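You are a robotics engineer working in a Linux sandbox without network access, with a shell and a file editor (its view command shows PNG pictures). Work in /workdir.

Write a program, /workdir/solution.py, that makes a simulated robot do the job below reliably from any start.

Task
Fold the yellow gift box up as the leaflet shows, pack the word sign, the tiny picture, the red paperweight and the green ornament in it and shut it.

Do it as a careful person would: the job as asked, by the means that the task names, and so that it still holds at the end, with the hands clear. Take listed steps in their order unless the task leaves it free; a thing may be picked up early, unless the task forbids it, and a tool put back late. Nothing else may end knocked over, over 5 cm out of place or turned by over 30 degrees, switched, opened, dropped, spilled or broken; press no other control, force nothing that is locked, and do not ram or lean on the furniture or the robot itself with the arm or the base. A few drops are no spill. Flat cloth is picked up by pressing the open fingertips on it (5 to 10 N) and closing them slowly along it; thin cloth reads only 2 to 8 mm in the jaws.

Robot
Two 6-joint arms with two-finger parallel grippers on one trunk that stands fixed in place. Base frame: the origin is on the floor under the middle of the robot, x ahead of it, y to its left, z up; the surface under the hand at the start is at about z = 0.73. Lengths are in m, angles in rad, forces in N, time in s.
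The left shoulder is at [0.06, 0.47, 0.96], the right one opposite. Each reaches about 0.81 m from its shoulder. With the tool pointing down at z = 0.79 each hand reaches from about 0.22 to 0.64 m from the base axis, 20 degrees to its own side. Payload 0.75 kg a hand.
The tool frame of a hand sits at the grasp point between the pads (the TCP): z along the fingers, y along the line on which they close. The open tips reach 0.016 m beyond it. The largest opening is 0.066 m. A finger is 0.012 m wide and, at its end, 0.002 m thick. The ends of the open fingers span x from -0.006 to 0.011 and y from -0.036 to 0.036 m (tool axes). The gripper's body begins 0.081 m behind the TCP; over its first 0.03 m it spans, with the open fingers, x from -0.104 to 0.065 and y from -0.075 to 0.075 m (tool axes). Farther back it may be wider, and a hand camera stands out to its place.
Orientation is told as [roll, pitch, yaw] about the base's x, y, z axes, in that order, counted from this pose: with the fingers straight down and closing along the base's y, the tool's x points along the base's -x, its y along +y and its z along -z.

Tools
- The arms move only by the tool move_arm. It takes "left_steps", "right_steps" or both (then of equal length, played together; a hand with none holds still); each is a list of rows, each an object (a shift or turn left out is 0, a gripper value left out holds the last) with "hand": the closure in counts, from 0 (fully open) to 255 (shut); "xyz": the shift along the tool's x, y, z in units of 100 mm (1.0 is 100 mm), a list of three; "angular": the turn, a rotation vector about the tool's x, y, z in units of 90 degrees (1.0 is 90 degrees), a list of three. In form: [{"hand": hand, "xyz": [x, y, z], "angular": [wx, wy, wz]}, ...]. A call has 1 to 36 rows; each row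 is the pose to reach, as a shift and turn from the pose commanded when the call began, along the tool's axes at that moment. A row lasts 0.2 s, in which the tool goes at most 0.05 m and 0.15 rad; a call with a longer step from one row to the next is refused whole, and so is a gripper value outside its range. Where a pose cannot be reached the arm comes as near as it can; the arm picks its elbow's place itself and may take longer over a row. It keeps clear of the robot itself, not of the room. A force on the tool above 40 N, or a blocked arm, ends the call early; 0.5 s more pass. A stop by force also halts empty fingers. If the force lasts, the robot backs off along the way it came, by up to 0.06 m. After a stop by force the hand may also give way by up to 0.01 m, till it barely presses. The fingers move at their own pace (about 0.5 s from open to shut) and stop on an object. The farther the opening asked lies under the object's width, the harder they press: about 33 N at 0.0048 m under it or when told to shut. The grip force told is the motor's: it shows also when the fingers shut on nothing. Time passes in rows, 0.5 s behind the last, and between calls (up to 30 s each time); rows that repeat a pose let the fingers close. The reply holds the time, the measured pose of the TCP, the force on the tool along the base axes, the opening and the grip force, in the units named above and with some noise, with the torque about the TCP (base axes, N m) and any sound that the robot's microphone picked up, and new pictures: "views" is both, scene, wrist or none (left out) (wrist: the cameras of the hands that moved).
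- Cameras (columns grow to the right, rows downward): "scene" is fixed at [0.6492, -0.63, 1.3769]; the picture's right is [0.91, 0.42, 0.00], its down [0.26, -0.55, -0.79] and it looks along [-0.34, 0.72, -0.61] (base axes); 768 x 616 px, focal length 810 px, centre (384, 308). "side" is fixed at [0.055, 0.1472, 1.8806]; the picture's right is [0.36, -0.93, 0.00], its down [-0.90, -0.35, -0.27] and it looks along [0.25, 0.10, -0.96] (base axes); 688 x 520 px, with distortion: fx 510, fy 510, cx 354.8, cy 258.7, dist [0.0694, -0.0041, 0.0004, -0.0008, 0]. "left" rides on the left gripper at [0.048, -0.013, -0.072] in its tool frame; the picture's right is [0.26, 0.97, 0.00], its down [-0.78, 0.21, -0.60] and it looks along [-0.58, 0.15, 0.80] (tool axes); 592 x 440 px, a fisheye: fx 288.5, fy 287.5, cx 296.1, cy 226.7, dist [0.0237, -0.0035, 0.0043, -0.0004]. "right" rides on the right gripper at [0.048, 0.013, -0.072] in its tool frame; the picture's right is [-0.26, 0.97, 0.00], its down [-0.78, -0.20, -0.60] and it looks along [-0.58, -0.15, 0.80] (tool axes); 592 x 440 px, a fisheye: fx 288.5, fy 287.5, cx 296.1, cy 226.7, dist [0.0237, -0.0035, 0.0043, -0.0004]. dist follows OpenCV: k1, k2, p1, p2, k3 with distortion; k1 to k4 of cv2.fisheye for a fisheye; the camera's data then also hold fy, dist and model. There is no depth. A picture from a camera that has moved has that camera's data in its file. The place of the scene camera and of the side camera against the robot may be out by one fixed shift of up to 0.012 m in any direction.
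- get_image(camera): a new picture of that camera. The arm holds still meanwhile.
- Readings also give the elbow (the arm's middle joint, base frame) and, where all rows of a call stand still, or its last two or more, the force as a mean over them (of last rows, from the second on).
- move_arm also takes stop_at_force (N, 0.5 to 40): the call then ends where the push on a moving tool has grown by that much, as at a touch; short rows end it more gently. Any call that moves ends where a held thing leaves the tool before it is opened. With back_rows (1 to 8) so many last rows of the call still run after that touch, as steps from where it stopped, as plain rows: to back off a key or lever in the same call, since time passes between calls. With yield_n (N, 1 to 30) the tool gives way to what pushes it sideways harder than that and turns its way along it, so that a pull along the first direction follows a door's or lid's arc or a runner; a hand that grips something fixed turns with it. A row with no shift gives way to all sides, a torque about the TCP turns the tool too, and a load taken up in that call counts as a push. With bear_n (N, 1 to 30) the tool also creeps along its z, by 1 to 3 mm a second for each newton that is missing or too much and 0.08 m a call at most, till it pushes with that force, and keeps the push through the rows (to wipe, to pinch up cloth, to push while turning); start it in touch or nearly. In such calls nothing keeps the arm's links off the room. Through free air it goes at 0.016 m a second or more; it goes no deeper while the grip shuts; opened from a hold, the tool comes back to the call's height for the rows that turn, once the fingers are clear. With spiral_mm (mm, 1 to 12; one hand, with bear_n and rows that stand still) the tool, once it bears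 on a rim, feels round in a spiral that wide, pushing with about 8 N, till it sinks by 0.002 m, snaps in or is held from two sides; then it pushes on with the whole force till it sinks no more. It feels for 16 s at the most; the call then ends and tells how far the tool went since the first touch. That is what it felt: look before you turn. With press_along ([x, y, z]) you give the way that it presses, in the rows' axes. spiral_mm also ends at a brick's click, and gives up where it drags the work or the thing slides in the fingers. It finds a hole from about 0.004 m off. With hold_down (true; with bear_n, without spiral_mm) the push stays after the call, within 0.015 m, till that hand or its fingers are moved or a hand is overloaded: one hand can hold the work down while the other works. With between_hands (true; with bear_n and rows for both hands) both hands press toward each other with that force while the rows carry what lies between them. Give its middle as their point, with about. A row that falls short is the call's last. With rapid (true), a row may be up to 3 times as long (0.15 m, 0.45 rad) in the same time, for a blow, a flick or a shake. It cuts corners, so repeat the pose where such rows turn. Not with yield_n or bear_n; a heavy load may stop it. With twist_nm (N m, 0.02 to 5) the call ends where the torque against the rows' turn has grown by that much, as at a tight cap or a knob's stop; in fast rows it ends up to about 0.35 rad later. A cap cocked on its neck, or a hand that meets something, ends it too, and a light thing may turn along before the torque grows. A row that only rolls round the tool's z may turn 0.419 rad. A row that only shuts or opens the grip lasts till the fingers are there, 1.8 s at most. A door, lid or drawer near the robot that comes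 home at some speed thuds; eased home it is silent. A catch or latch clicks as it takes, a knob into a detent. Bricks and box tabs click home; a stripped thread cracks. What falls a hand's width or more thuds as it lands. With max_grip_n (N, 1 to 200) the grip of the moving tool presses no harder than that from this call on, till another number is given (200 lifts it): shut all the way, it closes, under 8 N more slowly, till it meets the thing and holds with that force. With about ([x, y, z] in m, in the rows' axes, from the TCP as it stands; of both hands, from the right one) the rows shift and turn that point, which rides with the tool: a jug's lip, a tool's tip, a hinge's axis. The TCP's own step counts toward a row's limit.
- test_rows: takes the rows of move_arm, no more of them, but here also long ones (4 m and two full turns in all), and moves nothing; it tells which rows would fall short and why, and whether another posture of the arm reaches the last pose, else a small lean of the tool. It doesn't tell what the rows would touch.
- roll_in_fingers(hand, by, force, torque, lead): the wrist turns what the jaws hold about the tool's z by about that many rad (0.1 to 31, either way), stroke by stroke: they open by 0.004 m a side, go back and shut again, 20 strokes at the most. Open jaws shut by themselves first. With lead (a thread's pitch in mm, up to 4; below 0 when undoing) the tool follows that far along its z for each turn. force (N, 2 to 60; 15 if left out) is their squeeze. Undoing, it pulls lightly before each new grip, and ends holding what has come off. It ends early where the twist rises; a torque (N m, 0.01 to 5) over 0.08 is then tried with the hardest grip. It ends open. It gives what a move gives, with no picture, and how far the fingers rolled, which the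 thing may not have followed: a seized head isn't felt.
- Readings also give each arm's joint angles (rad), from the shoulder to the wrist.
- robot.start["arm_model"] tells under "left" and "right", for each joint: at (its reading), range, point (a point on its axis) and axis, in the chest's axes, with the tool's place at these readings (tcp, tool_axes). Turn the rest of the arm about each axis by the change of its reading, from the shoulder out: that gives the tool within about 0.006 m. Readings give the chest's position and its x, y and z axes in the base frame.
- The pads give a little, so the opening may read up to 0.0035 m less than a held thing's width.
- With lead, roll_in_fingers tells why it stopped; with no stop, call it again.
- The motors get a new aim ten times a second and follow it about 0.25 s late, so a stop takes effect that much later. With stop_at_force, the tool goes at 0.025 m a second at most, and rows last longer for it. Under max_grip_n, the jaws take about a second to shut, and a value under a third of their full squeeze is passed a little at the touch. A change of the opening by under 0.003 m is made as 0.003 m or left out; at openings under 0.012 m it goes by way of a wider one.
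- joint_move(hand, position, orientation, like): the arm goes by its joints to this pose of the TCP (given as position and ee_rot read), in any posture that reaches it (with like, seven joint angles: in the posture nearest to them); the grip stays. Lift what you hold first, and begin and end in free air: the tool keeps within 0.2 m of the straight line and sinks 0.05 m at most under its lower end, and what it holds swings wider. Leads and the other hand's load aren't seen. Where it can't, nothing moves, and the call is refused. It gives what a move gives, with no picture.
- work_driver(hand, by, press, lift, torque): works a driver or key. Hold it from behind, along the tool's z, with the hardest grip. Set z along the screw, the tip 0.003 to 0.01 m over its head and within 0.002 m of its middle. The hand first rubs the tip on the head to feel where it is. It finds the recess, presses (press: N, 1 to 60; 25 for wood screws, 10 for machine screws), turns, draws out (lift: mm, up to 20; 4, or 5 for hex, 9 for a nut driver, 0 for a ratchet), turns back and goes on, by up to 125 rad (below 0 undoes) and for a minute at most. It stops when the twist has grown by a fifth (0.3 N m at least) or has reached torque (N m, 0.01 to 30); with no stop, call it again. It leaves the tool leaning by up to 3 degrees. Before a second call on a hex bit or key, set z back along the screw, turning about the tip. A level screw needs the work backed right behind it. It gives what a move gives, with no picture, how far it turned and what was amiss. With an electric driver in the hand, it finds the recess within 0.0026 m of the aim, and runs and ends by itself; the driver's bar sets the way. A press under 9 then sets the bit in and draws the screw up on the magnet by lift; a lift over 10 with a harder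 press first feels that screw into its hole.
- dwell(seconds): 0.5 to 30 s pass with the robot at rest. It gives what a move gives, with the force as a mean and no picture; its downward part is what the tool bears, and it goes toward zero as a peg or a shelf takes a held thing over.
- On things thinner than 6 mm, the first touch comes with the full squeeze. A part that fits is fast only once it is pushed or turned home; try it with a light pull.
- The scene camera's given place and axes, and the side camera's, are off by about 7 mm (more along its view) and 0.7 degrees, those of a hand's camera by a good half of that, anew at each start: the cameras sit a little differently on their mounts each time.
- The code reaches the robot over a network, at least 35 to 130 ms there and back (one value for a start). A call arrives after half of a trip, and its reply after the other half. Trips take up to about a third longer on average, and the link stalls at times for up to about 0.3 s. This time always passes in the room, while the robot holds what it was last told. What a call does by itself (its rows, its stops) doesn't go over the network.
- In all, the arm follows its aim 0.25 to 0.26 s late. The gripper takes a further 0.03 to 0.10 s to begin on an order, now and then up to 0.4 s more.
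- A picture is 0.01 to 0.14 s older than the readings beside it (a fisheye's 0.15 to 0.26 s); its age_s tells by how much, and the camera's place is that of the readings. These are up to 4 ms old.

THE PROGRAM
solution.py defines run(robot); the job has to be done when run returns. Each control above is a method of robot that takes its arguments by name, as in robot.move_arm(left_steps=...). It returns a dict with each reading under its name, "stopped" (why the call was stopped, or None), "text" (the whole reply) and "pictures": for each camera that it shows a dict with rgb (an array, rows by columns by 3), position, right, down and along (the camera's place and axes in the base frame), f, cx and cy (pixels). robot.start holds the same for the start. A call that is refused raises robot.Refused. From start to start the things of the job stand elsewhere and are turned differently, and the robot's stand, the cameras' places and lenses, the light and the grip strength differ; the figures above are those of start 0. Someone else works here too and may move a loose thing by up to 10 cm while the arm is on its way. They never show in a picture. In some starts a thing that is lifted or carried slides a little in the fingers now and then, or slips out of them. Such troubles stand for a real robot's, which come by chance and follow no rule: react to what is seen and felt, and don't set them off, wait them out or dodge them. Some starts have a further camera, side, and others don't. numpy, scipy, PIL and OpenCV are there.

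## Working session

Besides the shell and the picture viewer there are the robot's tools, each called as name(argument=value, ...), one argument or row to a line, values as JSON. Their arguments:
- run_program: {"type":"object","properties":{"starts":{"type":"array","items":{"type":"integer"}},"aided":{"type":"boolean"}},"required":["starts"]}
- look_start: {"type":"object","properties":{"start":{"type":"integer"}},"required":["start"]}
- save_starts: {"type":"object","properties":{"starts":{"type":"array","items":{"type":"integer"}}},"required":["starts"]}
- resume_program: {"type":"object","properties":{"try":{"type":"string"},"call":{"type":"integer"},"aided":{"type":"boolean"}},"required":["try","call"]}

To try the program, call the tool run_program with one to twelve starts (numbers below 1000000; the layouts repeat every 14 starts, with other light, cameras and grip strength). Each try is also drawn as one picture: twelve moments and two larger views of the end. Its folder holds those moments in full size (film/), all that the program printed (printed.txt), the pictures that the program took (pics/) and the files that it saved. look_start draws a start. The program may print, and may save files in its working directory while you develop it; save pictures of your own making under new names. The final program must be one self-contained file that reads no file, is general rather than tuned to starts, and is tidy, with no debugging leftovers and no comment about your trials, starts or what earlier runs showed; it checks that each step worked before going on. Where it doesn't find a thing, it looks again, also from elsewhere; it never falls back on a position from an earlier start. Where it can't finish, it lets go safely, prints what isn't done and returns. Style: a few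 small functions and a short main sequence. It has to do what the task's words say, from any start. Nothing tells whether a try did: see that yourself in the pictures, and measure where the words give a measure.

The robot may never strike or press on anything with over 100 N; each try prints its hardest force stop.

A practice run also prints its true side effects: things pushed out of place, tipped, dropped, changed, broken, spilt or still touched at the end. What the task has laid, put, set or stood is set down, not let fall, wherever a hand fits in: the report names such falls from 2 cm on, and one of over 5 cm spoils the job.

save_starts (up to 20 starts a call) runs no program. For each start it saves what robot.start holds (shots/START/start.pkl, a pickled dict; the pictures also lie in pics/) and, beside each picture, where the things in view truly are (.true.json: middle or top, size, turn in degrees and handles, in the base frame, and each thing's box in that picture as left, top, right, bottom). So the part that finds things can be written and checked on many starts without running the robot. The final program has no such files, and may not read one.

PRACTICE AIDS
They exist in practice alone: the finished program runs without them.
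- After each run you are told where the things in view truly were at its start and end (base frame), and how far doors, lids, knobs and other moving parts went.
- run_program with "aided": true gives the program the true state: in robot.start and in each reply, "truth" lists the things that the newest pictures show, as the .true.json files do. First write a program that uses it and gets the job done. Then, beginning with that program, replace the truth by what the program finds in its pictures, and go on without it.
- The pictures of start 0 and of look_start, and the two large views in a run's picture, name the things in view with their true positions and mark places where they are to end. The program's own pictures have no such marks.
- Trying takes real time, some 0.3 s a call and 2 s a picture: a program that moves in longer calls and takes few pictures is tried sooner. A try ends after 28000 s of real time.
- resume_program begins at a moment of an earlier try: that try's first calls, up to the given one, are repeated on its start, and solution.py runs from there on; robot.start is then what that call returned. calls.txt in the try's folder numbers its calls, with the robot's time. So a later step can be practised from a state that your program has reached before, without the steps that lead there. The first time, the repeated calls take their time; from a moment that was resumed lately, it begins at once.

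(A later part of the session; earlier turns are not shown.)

```bash
cd /workdir && cat ops.py
```

```text
from see import *
import itertools, copy
def lean(way,tilt,back=None):
    """Fingers tilted from straight down towards way."""
    way=unit(way); return aim(way*sin(tilt)-Z*cos(tilt),way if back is None else back)
def outward(arm,box,p=(0,0,0)):
    v=box.T[:3,:3].T@(box.point(p)-shoulder(arm.name)); return unit([v[0],v[1],0])
def park(g,arm): g.fly(arm,pose([0.30,-0.30*SIDE[arm.name],0.98],DOWN))
def snap(g,arm): return View(g.picture(arm.name),arm,g.reply)
def look(g,arm,target,height=0.2,tilt=5,swing=0,roll=0):
    """A view of a point on the table from the hand's camera, that high above it."""
    v=(target-shoulder(arm.name))*(1,1,0); R=turn(unit(v),np.radians(roll))@lean(rz(np.radians(swing))@v,tilt)
    ray=R@[-sin(18),0,cos(18)]; T=pose(target+ray*height/ray[2]-R@[0.048,0,-0.072],R)
    wrist=T[:3,3]-0.2*R[:,2]-shoulder(arm.name); far=np.hypot(*wrist[:2])
    T[:2,3]-=wrist[:2]/far*max(0,far-np.sqrt(0.575**2-wrist[2]**2))
    g.fly(arm,T,grip=0,rest=2); return snap(g,arm)
def survey(g):
    box,_=find_blank([View(p) for p in g.robot.start['pictures'].values()]); views=[]; park(g,g.right)
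    for n,arm in enumerate(g.arms):
        for i,spot in enumerate([(.25,5,0,0),(.18,0,50,15),(.17,10,-50,-15),(.16,-10+20*n,0,25),(.16,15,20,-25),(.16,0,-20,0)]):
            views.append(look(g,arm,box.point((0,30-60*n,0)),*spot))
            if n==i==0: box,_=find_blank(views,box)
            box=fit(box,views,arms=g.arms[:n+1],radii=(40,30,20,12,6,3,2) if i==0 else (20,10,5,2))
            print('(%d %.2f %.2f)'%(box.edges,box.share,box.rms),end=' ')
        print((arm.offset*1e3).round(),(arm.mount*1e3).round()); park(g,arm)
    return box
def locate(g,box,creases=(),p=(0,0,0),arm=None,**spot):
    if g.robot is None: return box
    box=fit(box,[look(g,arm or g.left,box.point(p),**spot)],creases); g.est=box
    print('  seen %.4f %.4f %.1f'%(box.x,box.y,np.degrees(box.yaw)),{c:round(box.angles[c]) for c in creases},'(%d %.2f)'%(box.edges,box.share),'true',g.info(),g.angles())
    return box
def toe(R, y=0.0):
    """The lowest point of a fingertip whose inner face is y from the middle."""
    return np.array([-6 * np.clip(R[2, 0] * 20, -1, 1), y - 2 * np.clip(R[2, 1] * 5, -1, 1) * (y == 0), 16])
def rise(g, arm, mm=70, **options):
    T = arm.pose; g.go(arm, T, rest=0, step=6); g.go(arm, pose(Z * mm / 1000) @ T, step=20, **options)
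def descend(g, arm, T, grip, way=Z):
    """Flies to above the pose and comes down to 5 mm over it."""
    above = lambda mm: pose(way * mm / 1000) @ T
    g.fly(arm, above(75), grip=grip); g.go(arm, above(20)); g.go(arm, above(5), step=5)
def bear(g, arm, poses, forces, point, **options):
    Q = arm.orders(poses, forces, point); g.play({arm: Q + Q[-1:]}, **options)
def hold(g, arm, T, point, force=20, against=np.zeros(3)):
    descend(g, arm, T, 255)
    bear(g, arm, [pose(Z * h / 1000) @ T for h in (3, 1, 0, 0, 0, 0, 0, 0)], [-Z * force * t + against * u for t, u in ((0, 0), (0, 0), (0.2, 0), (0.5, 0), (0.8, 0), (1, 0), (1, 0.5), (1, 1))], point)
def walls(box):
    P = np.vstack(box.rims()); return cKDTree(np.vstack([P[P[:, 2] > TABLE + 0.012], [0, 0, 0]]))
def distance(tree, P): return min(tree.query(P, distance_upper_bound=0.06)[0].min(), 0.06) * 1000
def holds(arm, box, spots):
    """Ways for the arm to press on one of the spots, the best first: (worth, pose, point of the finger, hull)."""
    found = []; tree = walls(box)
    for rank, p in enumerate(spots):
        for tilt, swing, spin in itertools.product((10, 25, 40), (0, -35, 35, -70, 70), (0, -45, 45, 90)):
            R = lean(rz(np.radians(swing)) @ outward(arm, box), tilt) @ rz(np.radians(spin))
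            T = box.tool((*p, CARD), R, toe(R)); P, room = sweep(arm, [T, pose(Z * 0.075) @ T])
            if room > 3: found.append((min(room, 25, 2 * distance(tree, P)) - rank - tilt / 15 - abs(swing) / 70 - abs(spin) / 90, T, toe(R), P[:len(P) // 2], (p, tilt, swing, spin)))
    return sorted(found, key=lambda h: -h[0])
def tilted(box, y, angle):
    """The move that tips the box about its line at y so that the other end rises."""
    T = box.T @ pose((0, y / 1000, 0)); return T @ pose((0, 0, 0), rx(-np.sign(y) * np.radians(angle))) @ inv(T)
def pinches(arm, box, spots, moves):
    """Ways for the arm to pinch a wall at one of the spots and move it, the best first."""
    found = []
    for (rank, (name, p)), more, flip, cant in itertools.product(enumerate(spots), (0, 8), (1, -1), (0, -20, 20, -35, 35)):
        T = pinch(box, name, p, -PANELS[name][2], flip, cant, {name: 88 + more})
        if name == 'front': T = pose(box.way(Y * 0.0035)) @ pinch(box, name, p, Y, flip, cant, {name: 90 - more})
        P, room = sweep(arm, [M @ T for M in moves] + [T @ pose(-Z * 0.06)], 30)
        if room > 3: found.append((min(room, 25) - rank - abs(cant) / 15 - more / 3, T, None, P[:len(P) // (len(moves) + 1)], (name, p, more, flip, cant)))
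    return sorted(found, key=lambda h: -h[0])
def clamp(g, arm, T):
    descend(g, arm, T, counts(46), -T[:3, 2]); g.go(arm, T, step=3); g.go(arm, T, grip=255, rest=3, free=False); print('  grip %.1f' % arm.opening)
def unclamp(g, arm):
    T = arm.pose; g.go(arm, T, grip=counts(30), rest=2, free=False); g.go(arm, T @ pose(-Z * 0.07))
def plan(g, box, options, spots):
    """Picks an arm, one of the options (cost, what, poses, opening) for it, and a hold for the other arm, with most room."""
    best = (0,)
    for arm, other in (g.arms, g.arms[::-1]):
        swept = [(min(room, 25) - cost, what, P) for cost, what, poses, opening in options for P, room in [sweep(arm, poses, opening)]]
        swept = sorted((s for s in swept if s[0] > best[0]), key=lambda s: -s[0])[:12]
        grips = (spots(other) if callable(spots) else holds(other, box, spots)) if swept else []
        for worth, what, P in swept:
            tree = cKDTree(P)
            for value, T, point, H, how in grips:
                if min(worth, value) + (worth + value) / 10 <= best[0]: break
                score = min(worth, value, distance(tree, H) - 12) + (worth + value) / 10
                if score > best[0]: best = (score, arm, what, other, T, point, how)
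    if len(best) == 1: raise Trouble('the hands cannot both reach the box')
    print('  plan %.0f'%best[0], best[1].name, best[2][-1], 'hold', best[6]); return best[1:6]
class Flap:
    """A flap that lies on the table, worked at one place along its crease."""
    def __init__(self, name, along, length=None):
        _, point, way, outline = PANELS[name]; self.inward = -way; self.along = np.abs(np.cross(Z, way))
        self.crease = np.array([*point, CARD / 2]) + self.along * along
        self.length = length or ((np.array(outline) - point) @ way[:2]).max()
    def out(self, angle): return Z * sin(angle) - self.inward * cos(angle)
    def under(self, angle, radius): return self.crease + self.out(angle) * radius - self.out(angle + 90) * CARD / 2
    def axes(self, tilt, cant, flip): return lean(self.inward, tilt, self.along * flip) @ ry(np.radians(cant))
def lift_pose(box, flap, R, angle, opening=66, out=0):
    point = np.array([0, -opening / 2 * np.sign(R[:, 1] @ flap.inward), 16])
    return box.tool(flap.under(angle, flap.length + out), R, point), point
def lift(g, arm, box, flap, R, least, most):
    """Raises a flat flap by its edge: the closing finger finds the edge, the arm presses on it and takes it up by friction."""
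    start, point = lift_pose(box, flap, R, 0, out=4)
    descend(g, arm, start, 0); bear(g, arm, [pose(Z * h / 1000) @ start for h in (3, 1, 0, -1)], [-Z * f for f in (0, 0, 1, 3)], point)
    def where(t):
        p=box.place(arm,point*(1,arm.opening/66,1))-flap.crease; u=-p@flap.inward
        print(t,'r%.1f z%.1f a%.0f o%.0f F%s'%(np.hypot(u,p[2])-flap.length,p[2]+1.5,np.degrees(np.arctan2(p[2]+1.5,u)),arm.opening,(-np.array([box.way(flap.inward),Z])@arm.force).round()),end=';'); return p
    where('  down'); floor = box.place(arm, point)[2]
    arm.grip = 255; bear(g, arm, [pose(-Z / 1000) @ start] * 10, [-Z * 3] * 10, point, max_grip_n=4.5); where('  seat')
    opening = arm.opening; seat = box.place(arm, point * (1, opening / 66, 1)); nominal, flap = flap, copy.copy(flap); arm.goal = arm.q; shift = np.zeros(3)
    flap.crease = flap.crease + (*seat[:2], floor) - flap.under(0, flap.length); held = 0
    for angles, seconds in ((np.r_[0, 0, 0:8.1:1], 0), (np.r_[9.5:14.1:1.5], 10), (np.r_[16:21:2], 10), (np.r_[22:27:2], 5), (np.r_[29:36:3], 0)):
        path = [lift_pose(box, flap, R, a, opening) for a in angles]
        bear(g, arm, [T for T, _ in path], [box.way(flap.out(a + 90) * (min(a, 20) / 6 - 1.5) - flap.out(a) * min(least + a / 4, most)) for a in angles], path[0][1])
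        if seconds: g.wait(seconds)
        where('  up')
        if opening - arm.opening > 22: break
        held = angles[-1]; edge = box.place(arm, point * (1, arm.opening / 66, 1)); shift = flap.inward * (flap.inward @ (edge - nominal.under(held, flap.length)))
    T = arm.pose; g.go(arm, T, grip=0, rest=2, free=False, max_grip_n=200)
    g.go(arm, pose(box.way(-flap.inward * 0.012)) @ T, step=8); rise(g, arm, 40, views='wrist'); print('->',g.angles(),g.info())
    return held, shift
def side_path(flap):
    """Where the fingertip goes to push a side wall up and far over, and the force that it needs."""
    return [(np.maximum(flap.under(a, flap.length) - flap.out(max(a, 72)) * min(10, 5 + a / 12), (-999, -999, 0.8)),
             flap.out(a + 90) * np.interp(a, (0, 80, 130, 152), (0, 4, 5, 10)) + flap.inward * np.interp(a, (30, 80), (6, 0))) for a in np.r_[7, 7, 12:153:10]]
def front_path(flap):
    """Where the fingertip goes to stand the front wall up, and the force that it needs."""
    edge = [(flap.under(a, flap.length) - Z * min(10, 6 + a / 5), flap.inward * 4) for a in np.r_[5, 5, 8:24:3]]
    return edge + [(flap.crease - flap.inward * d + Z * 24, flap.inward * np.interp(d, (1.5, 30), (7, 3))) for d in np.linspace(68, 1.5, 11)]
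def fold_poses(box, flap, R, path): 
    point = toe(R, -18 * np.sign(R[:, 1] @ flap.inward)); return [box.tool(p, R, point) for p, _ in path(flap)], point
def fold(g, arm, box, flap, R, path, seconds):
    """Gets a finger under a raised flap, pushes it over and holds it there so that the crease sets."""
    poses, point = fold_poses(box, flap, R, path); start = pose(box.way(-flap.inward * 0.008)) @ poses[0]; forces = [box.way(f) for _, f in path(flap)]
    descend(g, arm, start, counts(36)); g.go(arm, start, step=3, free=False)
    bear(g, arm, [blend(start, poses[0], 0.5), poses[0]] + poses, [np.zeros(3), forces[0] / 3] + forces, point)
    print('  folded',(box.place(arm,point)-apply(inv(box.T)@poses[-1],point/1000)*1000).round(1),end=' '); g.wait(seconds); g.see(arm.name); print(g.angles(),end=' ')
    back = pose(box.way(Z * 0.008 - flap.inward * 0.03)) @ poses[-1]
    g.go(arm, back, pose(Z * 0.07) @ back, step=10, views='wrist'); print('->',g.angles(),g.info())
def plan_flap(g, box, name, places, spots, path, length=None):
    options = []
    for (rank, (first, then)), flip in itertools.product(enumerate(places), (1, -1)):
        lifted, pushed = Flap(name, first, length), Flap(name, then, length); R = lifted.axes(7, 0, flip)
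        up = [lift_pose(box, lifted, R, a, 50)[0] for a in (0, 35)]; over = fold_poses(box, pushed, R, path)[0]
        options.append((rank, (lifted, pushed, R, (first, then, flip)), up + over[::4] + over[-1:], 45))
    return plan(g, box, options, spots)
def raise_flap(g, box, name, places, spots, path, force=(6, 9), length=None):
    arm, (lifted, pushed, R, _), other, T, point = plan_flap(g, box, name, places, spots, path, length)
    park(g, arm); hold(g, other, T, point, 22, against=box.way(-lifted.inward * 5)); print('  holder', other.force)
    held = 0
    for _ in range(3):
        held, shift = lift(g, arm, box, lifted, R, force[0], force[int(held < 14)]); print('  held',held,shift.round(1))
        box = Box(*box.point(shift)[:2], box.yaw, box.angles)
        if held > 25 or g.robot is None: break
    fold(g, arm, box, pushed, R, path, 20); park(g, arm); rise(g, other); park(g, other)
def pinch(box, name, spot, into, flip, cant, angles):
    """The tool's pose with the fingertips at a spot of a panel, entered along into, at these crease angles."""
    M = folded({**box.angles, **angles})[name]
    return box.tool(apply(M, (*spot, CARD / 2)), M[:3, :3] @ aim(into, np.cross(into, Z) * flip) @ ry(np.radians(cant)))
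def ear_path(box, name, R):
    side = PANELS[name][0]; s = side[1]; end = np.sign(PANELS[name][2][1])
    first = box.angles.get(name, 0); steps = [(first, 24), (first, 12)] + [(a, 3) for a in np.linspace(first, 130, 15)]; places = [folded({side: min(90, box.angles[side] + 4), name: a})[name] for a, _ in steps]
    return [box.tool(apply(M, (97 * s, 101 * end, -off)), R) for M, (_, off) in zip(places, steps)], [box.way(M[:3, 2]) * max(a, 0) / 80 for M, (a, _) in zip(places, steps)]
def plan_ear(g, box, name):
    options = []; s = name[1]; end = np.sign(PANELS[name][2][1])
    for swing, tilt, spin in itertools.product((0, -20, 20, -35), (40, 30, 50), (0, 180)):
        R = lean(rz(np.radians(swing * s * end)) @ Y * -end, tilt) @ rz(np.radians(spin))
        options.append((abs(tilt - 40) / 5 + abs(swing) / 5, (R, (swing, tilt, spin)), ear_path(box, name, R)[0][::8], 0))
    return plan(g, box, options, [(0, -20 * end), (-35 * s, -20 * end), (0, -45 * end), (-35 * s, -45 * end), (0, 10 * end)])
def fold_ear(g, box, name):
    arm, (R, _), other, T, point = plan_ear(g, box, name); park(g, arm); hold(g, other, T, point, 18)
    poses, forces = ear_path(box, name, R); descend(g, arm, poses[0], 255, -poses[0][:3, 2]); g.go(arm, poses[0], step=3)
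    bear(g, arm, poses[:8], forces[:8], TIP); g.see(arm.name); print('  ',g.angles(),end=' ')
    bear(g, arm, poses[8:], forces[8:], TIP); g.wait(10); g.see(arm.name); print('  ',g.angles(),end=' ')
    g.go(arm, *poses[-2:-8:-1], step=8, rest=0); rise(g, arm, 50, views='wrist'); print('->',g.angles(),g.info()); park(g, arm); rise(g, other); park(g, other)
STAND = [(100, 3), (72, 3), (69, 9), (65, 15), (58, 22), (48, 27), (36, 29), (24, 29), (14, 28), (7, 27), (2.5, 27), (2.5, 27)]
ROLL = [(-140, 42, 60, 0, 0), (-122, 52, 60, 0, 0), (-106, 62, 60, 1, 0), (-92, 69, 60, 2, 0), (-78, 72, 60, 3, 0), (-65, 72, 60, 3, 1), (-53, 68, 60, 3, 2), (-44, 61, 60, 3, 3), (-38, 52, 60, 2, 4),
        (-36, 44, 60, 1, 5), (-36, 37, 56, 0, 6), (-38, 31, 48, 0, 6), (-42, 25, 38, 0, 6), (-47, 20, 30, 0, 5), (-53, 17, 22, 0, 4), (-59, 16, 15, 0, 2), (-62, 16, 10, 0, 1)]
def roll_path(box, x, flip, tilt):
    """The tool's poses while the leading finger rolls the inner wall over and down and the other one backs the front wall."""
    poses = []
    for y, z, opening, _, _ in ROLL:
        R = lean(Y, tilt + np.interp(opening, (10, 40), (0, 12)), X * flip); poses.append(box.tool((x, y, z), R, (0, opening / 2 * np.sign(R[1, 1]), 16)))
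    return poses
def plan_front(g, box):
    for s in (-1, 1):
        options = []
        for x, flip, last, swing in itertools.product((45, 30), (1, -1), (0, 4, 8), (0, -20, 20)):
            R = lean(rz(np.radians(swing)) @ Y, 45); push = [box.tool((x * s, -70.6 - d, z), R, toe(R)) for d, z in STAND]; roll = roll_path(box, x * s, flip, last)
            options.append((last / 1.5 + abs(swing) / 10 + (45 - x) / 5, (push, toe(R), roll, (x * s, flip, last, swing)), push[::3] + [blend(push[-1], roll[0], 0.5)] + roll[::4], 60))
        try: return plan(g, box, options, lambda arm: pinches(arm, box, [(('side', s), (104 * s, y)) for y in (20, 40)], [np.eye(4), tilted(box, 230, 6)]))
        except Trouble: pass
    raise Trouble('no')
def work(g, arm, poses, forces, point, other, T, press=14, grips=None, **options):
    """Moves one hand against the forces while the other presses the box down and holds against them."""
    orders = {arm: arm.orders(poses, forces, point), other: other.orders([T] * len(poses), [-F * (1, 1, 0) - Z * press for F in forces])}
    g.play({a: Q + Q[-1:] for a, Q in orders.items()}, grips=grips, **options)
    if grips: arm.grip = grips[-1]
def fold_front(g, box):
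    arm, (push, point, roll, _), other, T, _ = plan_front(g, box); park(g, arm); clamp(g, other, T)
    g.go(other, tilted(box, 230, 6) @ T, step=5, free=False)
    descend(g, arm, push[0], 255, -push[0][:3, 2]); g.go(arm, push[0], push[1], step=5, free=False, views='both'); print(g.angles(),g.info(),box.place(other),box.place(arm))
    g.go(other, T, step=5, free=False); bear(g, other, [T] * 3, [-Z * f for f in (5, 10, 14)], TIP)
    work(g, arm, push[2:], [box.way(Y * f) for f in np.linspace(0, 6.5, len(push) - 2)], point, other, T); g.wait(20); g.see(arm.name); print(g.angles(),g.info(),box.place(arm),box.place(other))
    work(g, arm, push[-2:5:-1] + [pose(box.way(-Y * d)) @ push[-1] for d in (0.055, 0.075)], [box.way(Y * f) for f in (6, 4, 2, 1, 0, 0, 0)], point, other, T)
    g.go(arm, roll[0], grip=counts(60), views='wrist'); print(g.angles(),g.info())
    for k in range(1,len(roll),2):
        rows=ROLL[k:k+2]; work(g, arm, roll[k:k+2], [box.way(Y * r[3] - Z * r[4]) for r in rows], TIP, other, T, grips=[counts(r[2]) if r[2]>12 else 255 for r in rows], views='wrist')
        print('  %.0f'%arm.opening,g.angles(),(box.place(arm)-apply(inv(box.T)@roll[k:k+2][-1],TIP/1000)*1000).round(0),box.place(other).round(0))
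    g.wait(3); g.see(arm.name); print('  %.1f'%arm.opening,g.angles()); g.go(arm, roll[-1], grip=counts(30), free=False, rest=2); rise(g, arm, 60, views='wrist'); print('->',g.angles(),g.info()); park(g, arm); unclamp(g, other); park(g, other)
def carry(g, arm, box, goal, name, spots):
    """Moves the box by a standing wall, pinched at one of the spots."""
    along = np.cross(Z, PANELS[name][2]); best = (0,)
    for (rank, p), more, flip, cant in itertools.product(enumerate(spots), (0, 10), (1, -1), (0, -20, 20, -35, 35)):
        M = folded({name: max(90, box.angles[name]) + more})[name]
        R = aim(-M[:3, :3] @ PANELS[name][2], along * flip) @ ry(np.radians(cant)); A, B = (b.tool(apply(M, (*p, CARD / 2)), R) for b in (box, goal))
        room = min(20, sweep(arm, [blend(A, B, t) for t in np.linspace(0, 1, 7)], 40)[1]) - abs(cant) / 10 - rank - more / 3
        if room > best[0]: best = (room, A, B)
    if len(best) == 1: raise Trouble('the box cannot be moved there')
    _, A, B = best; descend(g, arm, A, 110); g.go(arm, A, step=3); g.go(arm, A, grip=255, rest=3, free=False)
    g.go(arm, pose(Z * 0.002) @ A, pose(Z * 0.002) @ B, B, step=10, free=False); g.go(arm, B, grip=110, rest=2, free=False); rise(g, arm, 60)
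    return Box(goal.x, goal.y, goal.yaw, box.angles)

def front_holds(box, moves): return lambda arm: pinches(arm, box, [('front', (x, -92)) for x in (30, 0, 55)], moves)
def plan_lid(g, box):
    options = []
    for swing, tilt, spin in itertools.product((-30, -50, -70), (45, 35), (0, 180)):
        R = lean(rz(np.radians(swing)) @ X, tilt) @ rz(np.radians(spin)); arc = [(-125, 135, 2), (-98, 135, 2)] + [(-98 + a / 12, 135 - a / 10, a) for a in range(9, 109, 9)]
        poses = [box.tool((x, 70.6 + r * cos(a), r * sin(a)), R, toe(R)) for x, r, a in arc]
        options.append((abs(swing + 30) / 10 + (45 - tilt) / 3 + spin / 90, (poses, (swing, tilt, spin)), poses[::3] + poses[-1:], 0))
    return plan(g, box, options, front_holds(box, [np.eye(4), tilted(box, -72, 15)]))
def raise_lid(g, box):
    arm, (poses, _), other, T, _ = plan_lid(g, box); park(g, arm); clamp(g, other, T)
    g.go(other, tilted(box, -72, 17) @ T, step=5, free=False)
    descend(g, arm, poses[0], 255, -poses[0][:3, 2]); g.go(arm, *poses[:2], step=5, free=False, views='wrist'); print(g.angles(),g.info())
    g.go(other, T, step=5, free=False); bear(g, other, [T] * 3, [-Z * f for f in (4, 8, 12)], TIP)
    g.go(arm, *poses[2:], free=False); g.wait(10); g.see(arm.name); print(g.angles(),g.info())
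    g.go(arm, *poses[-2:-7:-1], rest=0); g.go(arm, poses[-6] @ pose(-Z * 0.08), views='wrist'); print('->',g.angles(),g.info()); park(g, arm); unclamp(g, other); park(g, other)
def plan_flap_turn(g, box, name):
    _, crease, way, _ = PANELS[name]; options = []; s = way[0]
    for cant, flip, turn_flip, lower in itertools.product((25, 35) if s else (0, 20, -20, 35), (1, -1), (1, -1), (0, 15, -15)):
        spot, into = ((103 * s, 208), (-s * sin(cant), -cos(cant), 0)) if s else ((0, 255), (sin(cant), -cos(cant), 0))
        if turn_flip < 0: continue
        turns = [pinch(box, name, spot, into, flip, 0, {name: a, 'back': box.angles['back'] - lower * min(a, 60) / 60}) for a in np.r_[0:121:10]]
        options.append((abs(cant) / 10 + abs(lower) / 5, (turns, (cant, flip, lower)), [turns[0] @ pose(-Z * 0.06)] + turns[::3], 20))
    return plan(g, box, options, front_holds(box, [np.eye(4)]))
def turn_flap(g, box, name):
    arm, (turns, _), other, T, _ = plan_flap_turn(g, box, name); park(g, arm); clamp(g, other, T); bear(g, other, [T] * 3, [-Z * f for f in (4, 8, 12)], TIP)
    clamp(g, arm, turns[0]); g.go(arm, *turns[1:], free=False); g.wait(10); g.see(arm.name); print(g.angles(),g.info())
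    g.go(arm, *turns[-2:6:-1], free=False); unclamp(g, arm); g.see(arm.name); print('->',g.angles(),g.info()); park(g, arm); unclamp(g, other); park(g, other)
def plan_iron(g, box, name):
    _, crease, way, _ = PANELS[name]; options = []; s = way[0]; M = folded(box.angles)['lid']
    for cant, flip in itertools.product((0, 15, -15, 30), (1, -1)):
        into = np.array([sin(cant), -cos(cant), 0]); R = M[:3, :3] @ aim(into, np.cross(into, Z) * flip)
        steps = [(d, 23) for d in np.linspace(34, -25, 9)] + [(-26, 18), (-26, 13)] if s else [(d, 23) for d in np.linspace(25, -38, 9)] + [(-38, 17), (-38, 11)]
        poses = [box.tool(apply(M, (*(np.add(crease, way[:2] * d) + (0, 205 * abs(s))), o / 2 + 2)), R) for d, o in steps]
        options.append((abs(cant) / 5, (poses, steps, (cant, flip)), [poses[0] @ pose(-Z * 0.07)] + poses[::5], 23))
    return plan(g, box, options, [(0, 45), (30, 45), (0, 20), (30, 20)])
def iron(g, box, name):
    arm, (poses, steps, _), other, T, point = plan_iron(g, box, name); park(g, arm); hold(g, other, T, point, 20); way = box.way(folded(box.angles)['lid'][:3, :3] @ PANELS[name][2])
    descend(g, arm, poses[0], counts(23), -poses[0][:3, 2]); g.go(arm, poses[0], step=3)
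    Q = arm.orders(poses, [-way * f for f in (0, 0, 1, 2, 4, 4, 4, 3, 2, 1, 0)]); g.play({arm: Q[:9] + Q[8:9]}, views='wrist'); print(g.angles(),g.info(),arm.opening)
    arm.grip = counts(steps[-1][1]); g.play({arm: Q[9:] + Q[-1:] * 2}); g.wait(10); g.see(arm.name); print(g.angles(),g.info(),arm.opening)
    g.go(arm, poses[8] @ pose(-Z * 0.0), grip=counts(34), free=False, rest=2); g.go(arm, poses[8] @ pose(-Z * 0.09), views='wrist'); print('->',g.angles(),g.info()); park(g, arm); rise(g, other); park(g, other)
```

```bash
cd /workdir && cat see.py && cat dev.py && cat solution.py
```

```text
from rig import *
from scipy.spatial import cKDTree
X,Y,Z=np.eye(3)
CARD = 3.0
def mirrored(half): return half + [(-x, y) for x, y in half[::-1]]
def make_panels():
    """name: (parent, a point of the crease, the way the panel extends, outline), flat, in mm."""
    panels = {
        'base': (None, None, None, mirrored([(85.5, -70.6), (85.5, 70.6)])),
        'front': ('base', (0, -70.6), -Y, mirrored([(85.5, -70.6), (85.5, -109.5)])),
        'top': ('front', (0, -109.5), -Y, mirrored([(82.5, -109.5), (82.3, -116.4)])),
        'inner': ('top', (0, -116.4), -Y, mirrored([(82.3, -116.4), (81.3, -154.9), (65.5, -154.9), (63, -157.4), (31.5, -157.4), (29, -154.9)])),
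        'back': ('base', (0, 70.6), Y, mirrored([(85.5, 70.6), (85.5, 109.7)])),
        'lid': ('back', (0, 109.7), Y, mirrored([(81.2, 109.7), (81.2, 241)])),
        'tuck': ('lid', (0, 241), Y, mirrored([(76.2, 241), (65.3, 273)]))}
    for s in (-1, 1):
        for name, parent, point, way, outline in (
                ('side', 'base', (85.5, 0), X, [(85.5, -67.2), (125, -67.2), (125, 67.2), (85.5, 67.2)]),
                ('front ear', ('side', s), (0, -67.2), -Y, [(88.5, -67.2), (88.5, -117.9), (113.6, -117.9), (123, -97), (123, -67.2)]),
                ('back ear', ('side', s), (0, 67.2), Y, [(88.5, 67.2), (88.5, 114.4), (113.2, 114.4), (123, 94), (123, 67.2)]),
                ('wing', 'lid', (81.2, 0), X, [(81.2, 115), (90.8, 118.5), (100.1, 128.2), (107.1, 139.4), (112.5, 151.5), (112.5, 223.4), (81.2, 235.7)])):
            panels[name, s] = (parent, (s * point[0], point[1]), way * (s, 1, 1), [(s * x, y) for x, y in outline])
    return panels
PANELS = make_panels()
def rim(outline, step=4.0):
    """Points along an outline on both faces of the card, and the outline's direction there."""
    A = np.array(outline, float); points = []; ways = []
    for a, b in zip(A, np.roll(A, -1, 0)):
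        n = int(np.ceil(norm(b - a) / step)); points += [a + (b - a) * (i + 0.5) / n for i in range(n)]; ways += [unit(b - a)] * n
    n = len(points)
    return np.c_[np.tile(points, (2, 1)), np.repeat([0, CARD], n)], np.c_[np.tile(ways, (2, 1)), np.zeros(2 * n)]
RIMS = {name: rim(panel[3]) for name, panel in PANELS.items()}
def folded(angles):
    """Where each panel is (mm, box frame) at these crease angles (degrees)."""
    places = {'base': np.eye(4)}
    for name, (parent, point, way, _) in PANELS.items():
        if parent:
            R = turn(np.cross(way, Z), np.radians(angles.get(name, 0))); p = np.array([*point, CARD / 2])
            places[name] = places[parent] @ pose(p - R @ p, R)
    return places
def camera_pose(pic):
    u, _, v = np.linalg.svd(np.array([pic['right'], pic['down'], pic['along']]).T)
    return pose(pic['position'], u @ v)
def project(pic, C, P):
    x, y, z = np.moveaxis(apply(inv(C), P), -1, 0); k = pic.get('dist')
    if pic.get('model') == 'fisheye':
        r = np.hypot(x, y) + 1e-12; t = np.minimum(np.arctan2(r, z), 1.75); g = t * np.polyval([*k[::-1], 1], t * t) / r
        u, v = x * g, y * g
    else:
        u, v = x / np.maximum(z, 1e-3), y / np.maximum(z, 1e-3)
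        if k is not None:
            r = np.minimum(u * u + v * v, 2); g = np.polyval([k[4], k[1], k[0], 1], r)
            u, v = u * g + 2 * k[2] * u * v + k[3] * (r + 2 * u * u), v * g + k[2] * (r + 2 * v * v) + 2 * k[3] * u * v
    return np.stack([pic['cx'] + pic['f'] * u, pic['cy'] + pic.get('fy', pic['f']) * v], -1)
def sample(image, uv, outside=0.0):
    return map_coordinates(image, [uv[..., 1], uv[..., 0]], order=1, cval=outside)
class View:
    """A picture with its yellow card marked: kind is 1 on card, -1 off it and 0 where it is too dark to tell."""
    def __init__(self, pic, arm=None, reply=None):
        self.pic, self.arm, self.nominal = pic, arm, camera_pose(pic)
        if arm: self.q, self.held = arm.q.copy(), inv(read_pose(reply, arm.name)) @ self.nominal
        r, g, b = (gaussian_filter(pic['rgb'][..., i].astype(np.float32), 0.7) + 8 for i in range(3))
        yellow = np.log(g / b); warm = np.log(r / g); lit = g > 62; tint = yellow - warm
        bright = tint[g > 0.75 * np.percentile(g, 90)]
        wood = np.median(np.r_[0.1, bright[(bright > 0) & (bright < 0.27)]]); top = np.median(np.r_[0.6, bright[bright > wood + 0.12]])
        card = (tint > wood + np.clip(0.45 * (top - wood), 0.07, 0.22)) & (warm > -0.1)
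        self.kind = np.where(card, 1.0, -1.0) * lit
        gy, gx = np.gradient(yellow); size = np.hypot(gx, gy)
        v, u = np.nonzero((size > 0.02) & lit); n = -np.c_[gx[v, u], gy[v, u]] / size[v, u, None]; p = np.c_[u, v]
        a, c, m = sample(size, p - n), sample(size, p + n), size[v, u]
        keep = (m >= a) & (m > c) & (sample(self.kind, p - 3 * n) > 0.9) & (sample(self.kind, p + 3 * n) < -0.9) & (sample(self.kind, p + 5 * n) < -0.9)
        p = p + n * (0.5 * (a - c) / np.minimum(a - 2 * m + c, -1e-6))[:, None]
        self.edge, self.normal = p[keep][::3], n[keep][::3]
    def camera(self, offset=None, mount=None):
        if not self.arm: return self.nominal
        if offset is None: offset, mount = self.arm.offset, self.arm.mount
        return fk(self.arm.name, self.q + offset) @ twist(mount) @ self.held
class Box(Frame):
    def __init__(self, x, y, yaw, angles=()):
        super().__init__(x, y, yaw); self.angles = dict(angles)
    def rims(self, shift=0.0):
        places = folded(self.angles)
        return [self.point(apply(places[name], P + shift * ways)) for name, (P, ways) in RIMS.items()]
    def mask(self, view, C):
        mask = np.zeros(view.kind.shape, np.uint8)
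        for P in self.rims():
            low, high = np.split(np.clip(project(view.pic, C, P) * 8, -3e4, 3e4).round().astype(np.int32), 2)
            for face in (low, high, *np.stack([low, high, np.roll(high, 1, 0), np.roll(low, 1, 0)], 1)):
                cv2.fillPoly(mask, [face], 1, shift=3)
        return mask.astype(np.float32)
    def silhouette(self, view, C):
        """Which rim points are on the box's outline in the view, where, and their outward normals."""
        uv = project(view.pic, C, np.vstack(self.rims())); t = project(view.pic, C, np.vstack(self.rims(0.5))) - uv
        n = np.c_[t[:, 1], -t[:, 0]] / (norm(t, axis=1)[:, None] + 1e-9); mask = self.mask(view, C)
        a, b = sample(mask, uv + 2 * n, 1), sample(mask, uv - 2 * n, 1)
        index = np.nonzero(np.minimum(a, b) < 0.3)[0]; index = index[np.abs(a - b)[index] > 0.5]
        return index, uv[index], (n * np.sign(b - a)[:, None])[index]
def fit(box, views, creases=(), arms=(), slack=(0.01, 0.05), radii=(24, 12, 6, 3, 2)):
    """Fits the box's place, these creases and these arms' errors to the card's edges. Gives the box and the share of edges explained."""
    sigma = np.r_[slack[0], slack[0], slack[1], [15] * len(creases), ([0.01, 0.02, 0.02, 0.04, 0.04, 0.04] + [0.004] * 3 + [0.007] * 3) * len(arms)]
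    mean = np.r_[box.x, box.y, box.yaw, [box.angles.get(c, 0) for c in creases], np.zeros(12 * len(arms))]
    x = np.r_[np.zeros(3 + len(creases)), np.ravel([(a.offset, a.mount) for a in arms])] / sigma
    def unpack(x):
        p = mean + x * sigma; errors = dict(zip(arms, p[3 + len(creases):].reshape(-1, 2, 6)))
        return Box(*p[:3], {**box.angles, **dict(zip(creases, p[3:]))}), errors, [v.camera(*errors.get(v.arm, ())) for v in views]
    for radius in radii:
        now, _, cameras = unpack(x); pairs = []
        for view, C in zip(views, cameras):
            index, uv, n = now.silhouette(view, C); reach = 2.5 * radius + 8
            if len(index) and len(view.edge):
                d, k = cKDTree(np.c_[uv, n * reach]).query(np.c_[view.edge, view.normal * reach]); ok = d < reach
                pairs.append((index[k[ok]], view.edge[ok], n[k[ok]]))
            else: pairs.append((index[:0], uv[:0], n[:0]))
        def misses(x):
            now, _, cameras = unpack(x); P = np.vstack(now.rims())
            return np.concatenate([((project(v.pic, C, P[i]) - e) * n).sum(1) for v, C, (i, e, n) in zip(views, cameras, pairs)])
        for _ in range(3):
            r = misses(x); J = np.array([misses(x + 1e-3 * d) - r for d in np.eye(len(x))]).T / 1e-3
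            w = 1 / (1 + (2 * r / radius) ** 2) / (1.5 * radius) ** 2
            x = x - np.linalg.solve(J.T @ (J * w[:, None]) + np.eye(len(x)), J.T @ (w * r) + x)
    found, errors, _ = unpack(x)
    for arm in arms: arm.offset, arm.mount = errors[arm]
    found.edges = int((np.abs(misses(x)) < 1.5).sum()); found.share = found.edges / max(1, len(misses(x))); found.rms=np.median(np.abs(misses(x)))
    return found
def find_blank(views, near=None):
    """The place of the flat blank that best covers the card seen on the table."""
    cell = 0.005; x, y = np.meshgrid(np.arange(-0.1, 0.95, cell), np.arange(-0.6, 0.75, cell), indexing='ij')
    ground = np.stack([x, y, np.full_like(x, TABLE)], -1)
    seen = sum(sample(v.kind, project(v.pic, v.camera(), ground)) for v in views).astype(np.float32)
    best = (-np.inf,)
    for yaw in np.radians(np.arange(-180, 180, 3)) if near is None else near.yaw + np.radians(np.arange(-15, 16, 1.5)):
        shape = np.zeros((131, 131), np.uint8)
        for panel in PANELS.values():
            cv2.fillPoly(shape, [((np.array(panel[3]) @ rz(yaw)[:2, :2].T / 1000 / cell + 65)[:, ::-1] * 8).round().astype(np.int32)], 1, shift=3)
        score = cv2.filter2D(seen, -1, shape.astype(np.float32), borderType=cv2.BORDER_CONSTANT); i = np.unravel_index(score.argmax(), score.shape)
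        best = max(best, (score[i] / shape.sum(), x[i], y[i], yaw))
    return Box(*best[1:]), best[0]
import pickle, copy, traceback
from rig import *
from scipy.spatial import cKDTree
from see import *
def _box(x,y,z,d=8):
    g=np.stack(np.meshgrid(*[np.linspace(a,b,max(2,int((b-a)/d)+1)) for a,b in (x,y,z)]),-1).reshape(-1,3); return g
BODY=np.vstack([_box((-22,18),(-77,77),(-100,-75)),_box((-40,22),(-32,32),(-215,-100),12),_box((-120,-40),(-23,23),(-140,-96),11),_box((18,65),(-22,22),(-95,-70),11)])
def cloud(name,q,opening):
    T,P,A=chain(name,q); F=[]
    for z in np.arange(16,-76,-6):
        t=min(1,(16-z)/64); F+=[(x*(6+21*t),s*(opening/2+y),z) for x in(-1,0,1) for s in(-1,1) for y in(4*t,2+26*t)]
    return apply(T,np.vstack([F,BODY])/1e3),np.linspace(P[2],P[3],20)
def clear(a,b):
    (A,fa),(B,fb)=a,b; t=cKDTree(A)
    return 1e3*min(t.query(B)[0].min(),t.query(fb)[0].min()-.035,cKDTree(B).query(fa)[0].min()-.035,cKDTree(fa).query(fb)[0].min()-.07)
class Dev(Rig):
    def __init__(s,robot,run=None):
        super().__init__(robot); s.log=[]; s.truth={}; s.pics=[]; s.mem={}
        if run:
            L=pickle.load(open('/workdir/runs/%s/log.pkl'%run,'rb')); t=robot.start['time']
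            k=max(i for i in range(len(L)) if abs(L[i]['time']-t)<=min(abs(l['time']-t) for l in L)+1e-6); s.log=L[:k+1]; print('restored',k,L[k]['time'],t,L[k].get('tag'))
            for a in s.arms: a.__dict__.update(L[k]['arms'][a.name])
            s.truth=L[k]['truth']; s.mem=L[k]['mem']; s.est=s.mem['box']
        else: s.note(robot.start)
    def note(s,r,tag=None):
        s.mem['box']=getattr(s,'est',None)
        for t in r.get('truth',[]): s.truth[t['name'].replace('yellow gift box ','')]=t
        s.log.append(dict(time=r.get('time',s.reply['time']),arms={a.name:dict(a.__dict__) for a in s.arms},truth=dict(s.truth),mem=copy.deepcopy(s.mem),tag=tag))
        if r.get('pictures'): s.pics.append(dict(s.log[-1],pictures=r['pictures'],reply={k:v for k,v in s.reply.items() if k not in('pictures','text','truth')},now=r.get('truth')))
    def mark(s,tag): s.mem['box']=getattr(s,'est',None); s.log.append(dict(s.log[-1],arms={a.name:dict(a.__dict__) for a in s.arms},mem=copy.deepcopy(s.mem),tag=tag)); print('== %s at %.1f s'%(tag,s.log[-1]['time']))
    def take(s,r):
        super().take(r); s.note(r)
        extra=[l for l in r['text'].split('\n') if not l.strip().startswith(('left_','right_','time','chest','left joints','right joints','stops so far','hardest press'))]
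        if extra: print('   >> %.0fs'%r['time'],' | '.join(extra)[:260])
        return r
    def play(s,orders,**kw):
        N=max(map(len,orders.values())); m=1e9
        for i in list(range(0,N,3))+[N-1]:
            m=min(m,clear(*[cloud(a.name,(orders[a][min(i,len(orders[a])-1)]-a.load-a.sag if a in orders else a.q)+a.offset,a.opening) for a in s.arms]))
        if m<12: print('   !! hands within %.0f mm at %.0fs'%(m,s.reply['time']))
        for a,Q in orders.items():
            Q=np.array(Q)
            if np.abs(Q[:,4]).min()<.15 or (Q<LIMIT[:,0]).any() or (Q>LIMIT[:,1]).any(): print('   !! joints',a.name,Q.min(0),Q.max(0))
        return s.send(orders,**kw)
    def send(s,orders,**kw): return Rig.play(s,orders,**kw)
    def picture(s,camera):
        r=s.robot.get_image(camera=camera); s.note(r); return r['pictures'][camera]
    def see(s,cam='scene'): s.picture(cam); return s.angles()
    def angles(s): return ' '.join('%s=%.0f'%(''.join(w[0] for w in k.split()).upper() if k!='lid' else 'LID',t['now']) for k,t in sorted(s.truth.items()) if abs(t.get('now',0))>.5 and not any(w in k for w in getattr(s,'hide',())))
    def box(s):
        t=s.truth['yellow gift box']; return Box(*t['centre'][:2],np.radians(t['yaw']))
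    def info(s):
        t=s.truth['yellow gift box']; return '%s %s tilt %s'%(t['centre'],t['yaw'],t['tilt'])
    def save(s): pickle.dump(s.log,open('log.pkl','wb')); pickle.dump(s.pics,open('pics.pkl','wb'))
def drive(robot,main,run=None):
    g=Dev(robot,run)
    try: main(g)
    except Exception as e: print('FAILED',repr(e),[(f.name,f.lineno) for f in traceback.extract_tb(e.__traceback__)])
    finally: g.save()

class Dry(Dev):
    """Follows the orders perfectly, to check plans offline."""
    def __init__(s,run,tag):
        L=pickle.load(open('/workdir/runs/%s/log.pkl'%run,'rb')); l=[l for l in L if l['tag']==tag][0]
        st=pickle.load(open('/workdir/shots/1/start.pkl','rb')); s.left,s.right=s.arms=[Arm(n,st) for n in SIDE]; s.robot=None; s.reply=dict(time=0)
        for a in s.arms: a.__dict__.update(l['arms'][a.name])
        s.truth=l['truth']; s.mem=l['mem']; s.est=s.mem['box']; s.log=[l]
    def send(s,orders,**kw):
        for a in orders: a.q=a.goal; a.opening=66*(1-a.grip/255)
        s.reply['time']+=1
    def picture(s,c): pass
    def wait(s,t): pass
import sys; sys.path.insert(0,'/workdir')
from dev import *; from ops import *
def run(robot): drive(robot,main,'044_start1')
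def main(g):
    box=g.est; g.hide=['ear','side']; arm, (push, point, roll, (x,flip,_,_)), other, T, _ = plan_front(g, box)
    S=pose((-.015,-.035,0)); T=S@T; A=arm.pose; O=other.pose
    g.play({a:a.orders([blend(B,S@B,t) for t in np.linspace(0,1,8)]) for a,B in ((arm,A),(other,O))}); box=Box(box.x-.015,box.y-.035,box.yaw,box.angles)
    P=lambda z,t,y=-63: box.tool((x,y,z),lean(Y,t,X*flip))
    def st(t): g.see(arm.name); print(t,'%.1f'%arm.opening,g.angles(),box.place(arm).round(0),g.info())
    work(g,arm,[P(16,0,-60)]*3,[Z*0]*3,TIP,other,T,grips=[counts(36)]); st('open')
    work(g,arm,[P(z,0,-58) for z in (13,10,8,8)],[-Z*4]*4,TIP,other,T,grips=[counts(36)]); st('deep')
    work(g,arm,[P(8,0,y) for y in (-59,-61,-62,-62)],[Z*0]*4,TIP,other,T,grips=[255]); st('shut')
    for t in (12,-2,12,-2,12,0):
        work(g,arm,[P(8,t,-65)]*3,[Z*0]*3,TIP,other,T,grips=[255]); st('tilt %d'%t)
    work(g,arm,[P(9,0,-67)]*3,[Z*0]*3,TIP,other,T,grips=[counts(36)]); st('open'); rise(g,arm,60); st('off')
```

```bash
cd /workdir && ls runs/047_start1 runs/047_start1/pics | head -60; tail -20 runs/047_start1/printed.txt; ls start0/pics; ls pics; cat dry.py calls.py scan.py t1.py off.py mont.py lay.py geo.py
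```

```text
runs/047_start1:
calls.txt
film
film.png
log.pkl
pics
pics.pkl
printed.txt
solution.py

runs/047_start1/pics:
339_right.json
339_right.png
341_right.json
341_right.png
343_right.json
343_right.png
345_right.json
345_right.png
347_right.json
347_right.png
349_right.json
349_right.png
351_right.json
351_right.png
353_right.json
353_right.png
355_right.json
355_right.png
357_right.json
357_right.png
360_right.json
360_right.png
restored 288 770.4 770.4 None
  plan 8 right (-30, -1, 0, 20) hold (('side', -1), (-104, 20), 0, 1, -35)
open 35.7 FW=86 IW=52 WT=81 [-34. -58.  23.] [0.355, 0.072, 0.731] -26.0 tilt 0
   !! hands within 12 mm at 774s
deep 36.0 FW=87 IW=64 WT=84 [-33. -58.  10.] [0.355, 0.072, 0.732] -26.0 tilt 0
shut 8.4 FW=90 IW=110 WT=70 [-32. -63.   9.] [0.355, 0.075, 0.732] -25.0 tilt 0
tilt 12 11.9 FW=90 IW=109 WT=68 [-35. -66.   9.] [0.351, 0.072, 0.732] -26.0 tilt 0
   >> 781s heard: click, click
tilt -2 8.4 BW=1 FW=91 IW=100 WT=81 [-35. -67.  10.] [0.352, 0.072, 0.734] -26.0 tilt 1
tilt 12 11.9 FW=89 IW=100 WT=79 [-36. -67.   8.] [0.35, 0.071, 0.732] -26.0 tilt 0
tilt -2 8.4 BW=1 FW=91 IW=101 WT=80 [-35. -66.  10.] [0.351, 0.073, 0.734] -25.0 tilt 2
tilt 12 11.6 FW=89 IW=100 WT=78 [-37. -67.   7.] [0.349, 0.071, 0.732] -26.0 tilt 0
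tilt 0 8.4 BW=1 FW=90 IW=101 WT=79 [-36. -66.  10.] [0.351, 0.073, 0.734] -26.0 tilt 2
open 36.2 FW=89 IW=100 WT=79 [-32. -69.  11.] [0.349, 0.072, 0.732] -27.0 tilt 1
off 36.2 FW=89 IW=100 WT=79 [-32. -70.  73.] [0.349, 0.072, 0.732] -27.0 tilt 1
000_left.json
000_left.png
000_right.json
000_right.png
000_scene.json
000_scene.png
000_side.json
000_side.png
all_scene.png
all_side.png
leaf5.png
m.png
import sys,re; from dev import *; import solution
run=re.search(r"main,'(\w+)'",open('solution.py').read()).group(1)
solution.main(Dry(run,sys.argv[1]))
import sys,pickle,re
run=sys.argv[1]; L=pickle.load(open('runs/%s/log.pkl'%run,'rb')); C=[l for l in open('runs/%s/calls.txt'%run)]
for l in L:
    if l['tag']:
        m=[c.strip()[:70] for c in C if re.search(r'\b%.1f\b'%l['time'],c) or re.search(r'\b%.1f\b'%(l['time']+.1),c)]
        print(l['tag'],round(l['time'],1),m)
import os; os.environ['OMP_NUM_THREADS']=os.environ['OPENBLAS_NUM_THREADS']='1'
from off import *
import io,contextlib,multiprocessing,re
def score(f,*a):
    o=io.StringIO()
    try:
        with contextlib.redirect_stdout(o): f(*a)
        m=re.search(r'plan (\d+) (\w)',o.getvalue()); return '%2s%s'%(m.group(1),m.group(2))
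    except Trouble: return ' --'
def scan(one,xs,ys,yaws):
    P=list(itertools.product(yaws,ys,xs))
    with multiprocessing.Pool() as p: R=dict(zip(P,p.map(one,P,1)))
    for a in yaws:
        print('yaw',a,'x',xs)
        for y in ys: print('  %.2f'%y,' | '.join(R[a,y,x] for x in xs))
from scan import *
def one(p):
    a,y,x=p; A={('side',-1):89,('side',1):89,'front':90,'top':90,'inner':90}; A.update({(n,s):85 for n in ('front ear','back ear') for s in (-1,1)})
    box=Box(x,y,np.radians(a),A); r=score(plan_lid,g,box); box.angles.update(back=50,lid=15); F=[('wing',-1),('wing',1),'tuck']
    return r+' '+''.join(score(plan_flap_turn,g,box,n) for n in F)+' '+''.join(score(plan_iron,g,box,n) for n in F)
scan(one,[.32,.35,.38],[.04,.08],[-5,-25,-45,-65])
import pickle,time
from ops import *
import ops
class G:
    def __init__(s):
        st=pickle.load(open('/workdir/shots/1/start.pkl','rb')); s.left,s.right=s.arms=[Arm(n,st) for n in SIDE]
def why(arm,poses,opening=0):
    try: Q=np.array([ik(arm.name,T) for T in poses])
    except Trouble: return 'reach'
    points=np.array([hull(arm,q,opening) for q in Q]); body=points[:,2*len(FINGER):].reshape(-1,3); points=points.reshape(-1,3)
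    return 'lim %.2f q4 %.2f q2 %.2f jump %.2f shelf %.0f table %.0f'%(min((Q-LIMIT[:,0]).min(),(LIMIT[:,1]-Q).min()),Q[:,4].min(),Q[:,2].min(),np.abs(np.diff(Q,axis=0)).max(initial=0),np.maximum(points[:,0]-.175,points[:,2]-.85).min()*1e3,(body[:,2].min()-TABLE)*1e3)
g=G()
import cv2, numpy as np, sys
def mont(paths,out,cols=2,w=None,labels=None):
    ims=[cv2.imread(p) if isinstance(p,str) else p for p in paths]
    w=w or ims[0].shape[1]
    ims=[cv2.resize(i,(w,int(i.shape[0]*w/i.shape[1])),interpolation=cv2.INTER_AREA if w<i.shape[1] else cv2.INTER_CUBIC) for i in ims]
    h=max(i.shape[0] for i in ims)
    ims=[np.pad(i,((0,h-i.shape[0]),(0,0),(0,0))) for i in ims]
    for k,(i,p) in enumerate(zip(ims,paths)):
        t=labels[k] if labels else (p.split('/')[-1][:-4] if isinstance(p,str) else str(k))
        cv2.putText(i,t,(4,16),0,0.55,(0,0,255),2)
    while len(ims)%cols: ims.append(np.zeros_like(ims[0]))
    cv2.imwrite(out,np.vstack([np.hstack(ims[i:i+cols]) for i in range(0,len(ims),cols)]))
if __name__=='__main__':
    mont(sys.argv[3:],'pics/m.png',int(sys.argv[1]),int(sys.argv[2]))
from core import *; from geo import *; import json,glob
ims=[]
for s in range(14):
    T={}
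    for f in glob.glob(f'shots/{s}/pics/*.true.json'):
        for v in json.load(open(f)).values():
            if isinstance(v,list):
                for x in v: T[x['name']]=x
    res=.003; f=f'shots/{s}/pics/000_scene.png'; p=loadpic(f)
    im=rectify(p,(0,0),-np.pi/2,(-.6,.5),(0,.9),res,.73)[:,:,::-1].copy()
    px=lambda P:np.c_[(-P[:,1]+.6)/res,(.9-P[:,0])/res].round().astype(np.int32)
    b=T['yellow gift box']; O=np.vstack([HALF,HALF[::-1]*[-1,1]])/1e3@rz(D(b['yaw']))[:2,:2].T+b['centre'][:2]
    cv2.polylines(im,[px(O)],True,(0,0,255),1)
    for n in ['word sign','tiny picture','red paperweight','green ornament']:
        if n in T: cv2.circle(im,tuple(px(np.array([T[n]['centre']]))[0].tolist()),5,(255,0,0),1)
    for y in (-.47,.47):
        c=tuple(px(np.array([[.06,y]]))[0].tolist()); cv2.circle(im,c,int(.6/res),(0,255,0),1); cv2.circle(im,c,4,(0,255,0),-1)
    cv2.line(im,(0,int(.74/res)),(400,int(.74/res)),(255,255,0),1)
    cv2.putText(im,f"{s} {b['yaw']:.0f} {b['centre'][0]:.2f},{b['centre'][1]:.2f}",(3,15),0,.5,(255,255,255),2); ims.append(im)
ims+=[ims[0]*0]*2
cv2.imwrite('pics/m.png',np.vstack([np.hstack(ims[i:i+4]) for i in range(0,16,4)]))
import numpy as np, cv2, json
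def loadpic(path):
    p=json.load(open(path[:-4]+'.json')); p={k:(np.array(v) if isinstance(v,list) else v) for k,v in p.items()}
    p['rgb']=cv2.imread(path)[:,:,::-1].copy(); return p
def campose(p):
    T=np.eye(4); R=np.array([p['right'],p['down'],p['along']]).T
    u,_,v=np.linalg.svd(R); T[:3,:3]=u@v; T[:3,3]=p['position']; return T
def proj(p,X,T=None):
    T=campose(p) if T is None else T
    c=(np.asarray(X)-T[:3,3])@T[:3,:3]
    x,y,z=c[...,0],c[...,1],c[...,2]
    m=p.get('model')
    if m=='fisheye':
        r=np.hypot(x,y)+1e-12; t=np.arctan2(r,z); k=p['dist']; t2=t*t
        s=t*(1+t2*(k[0]+t2*(k[1]+t2*(k[2]+t2*k[3]))))/r
        u,v=x*s,y*s
    else:
        u,v=x/z,y/z
        if m=='radial':
            k=p['dist']; r2=u*u+v*v; g=1+r2*(k[0]+r2*(k[1]+r2*k[4]))
            u,v=u*g+2*k[2]*u*v+k[3]*(r2+2*u*u),v*g+k[2]*(r2+2*v*v)+2*k[3]*u*v
    return np.stack([p['cx']+p['f']*u,p['cy']+p.get('fy',p['f'])*v],-1)
def rectify(p,c,yaw,xr,yr,res,z=0.732,T=None):
    xs=np.arange(*xr,res); ys=np.arange(yr[1],yr[0],-res)
    X,Y=np.meshgrid(xs,ys); ca,sa=np.cos(yaw),np.sin(yaw)
    P=np.stack([c[0]+ca*X-sa*Y,c[1]+sa*X+ca*Y,np.full_like(X,z)],-1)
    uv=proj(p,P,T).astype(np.float32)
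    return cv2.remap(p['rgb'],uv[...,0],uv[...,1],cv2.INTER_CUBIC)
```

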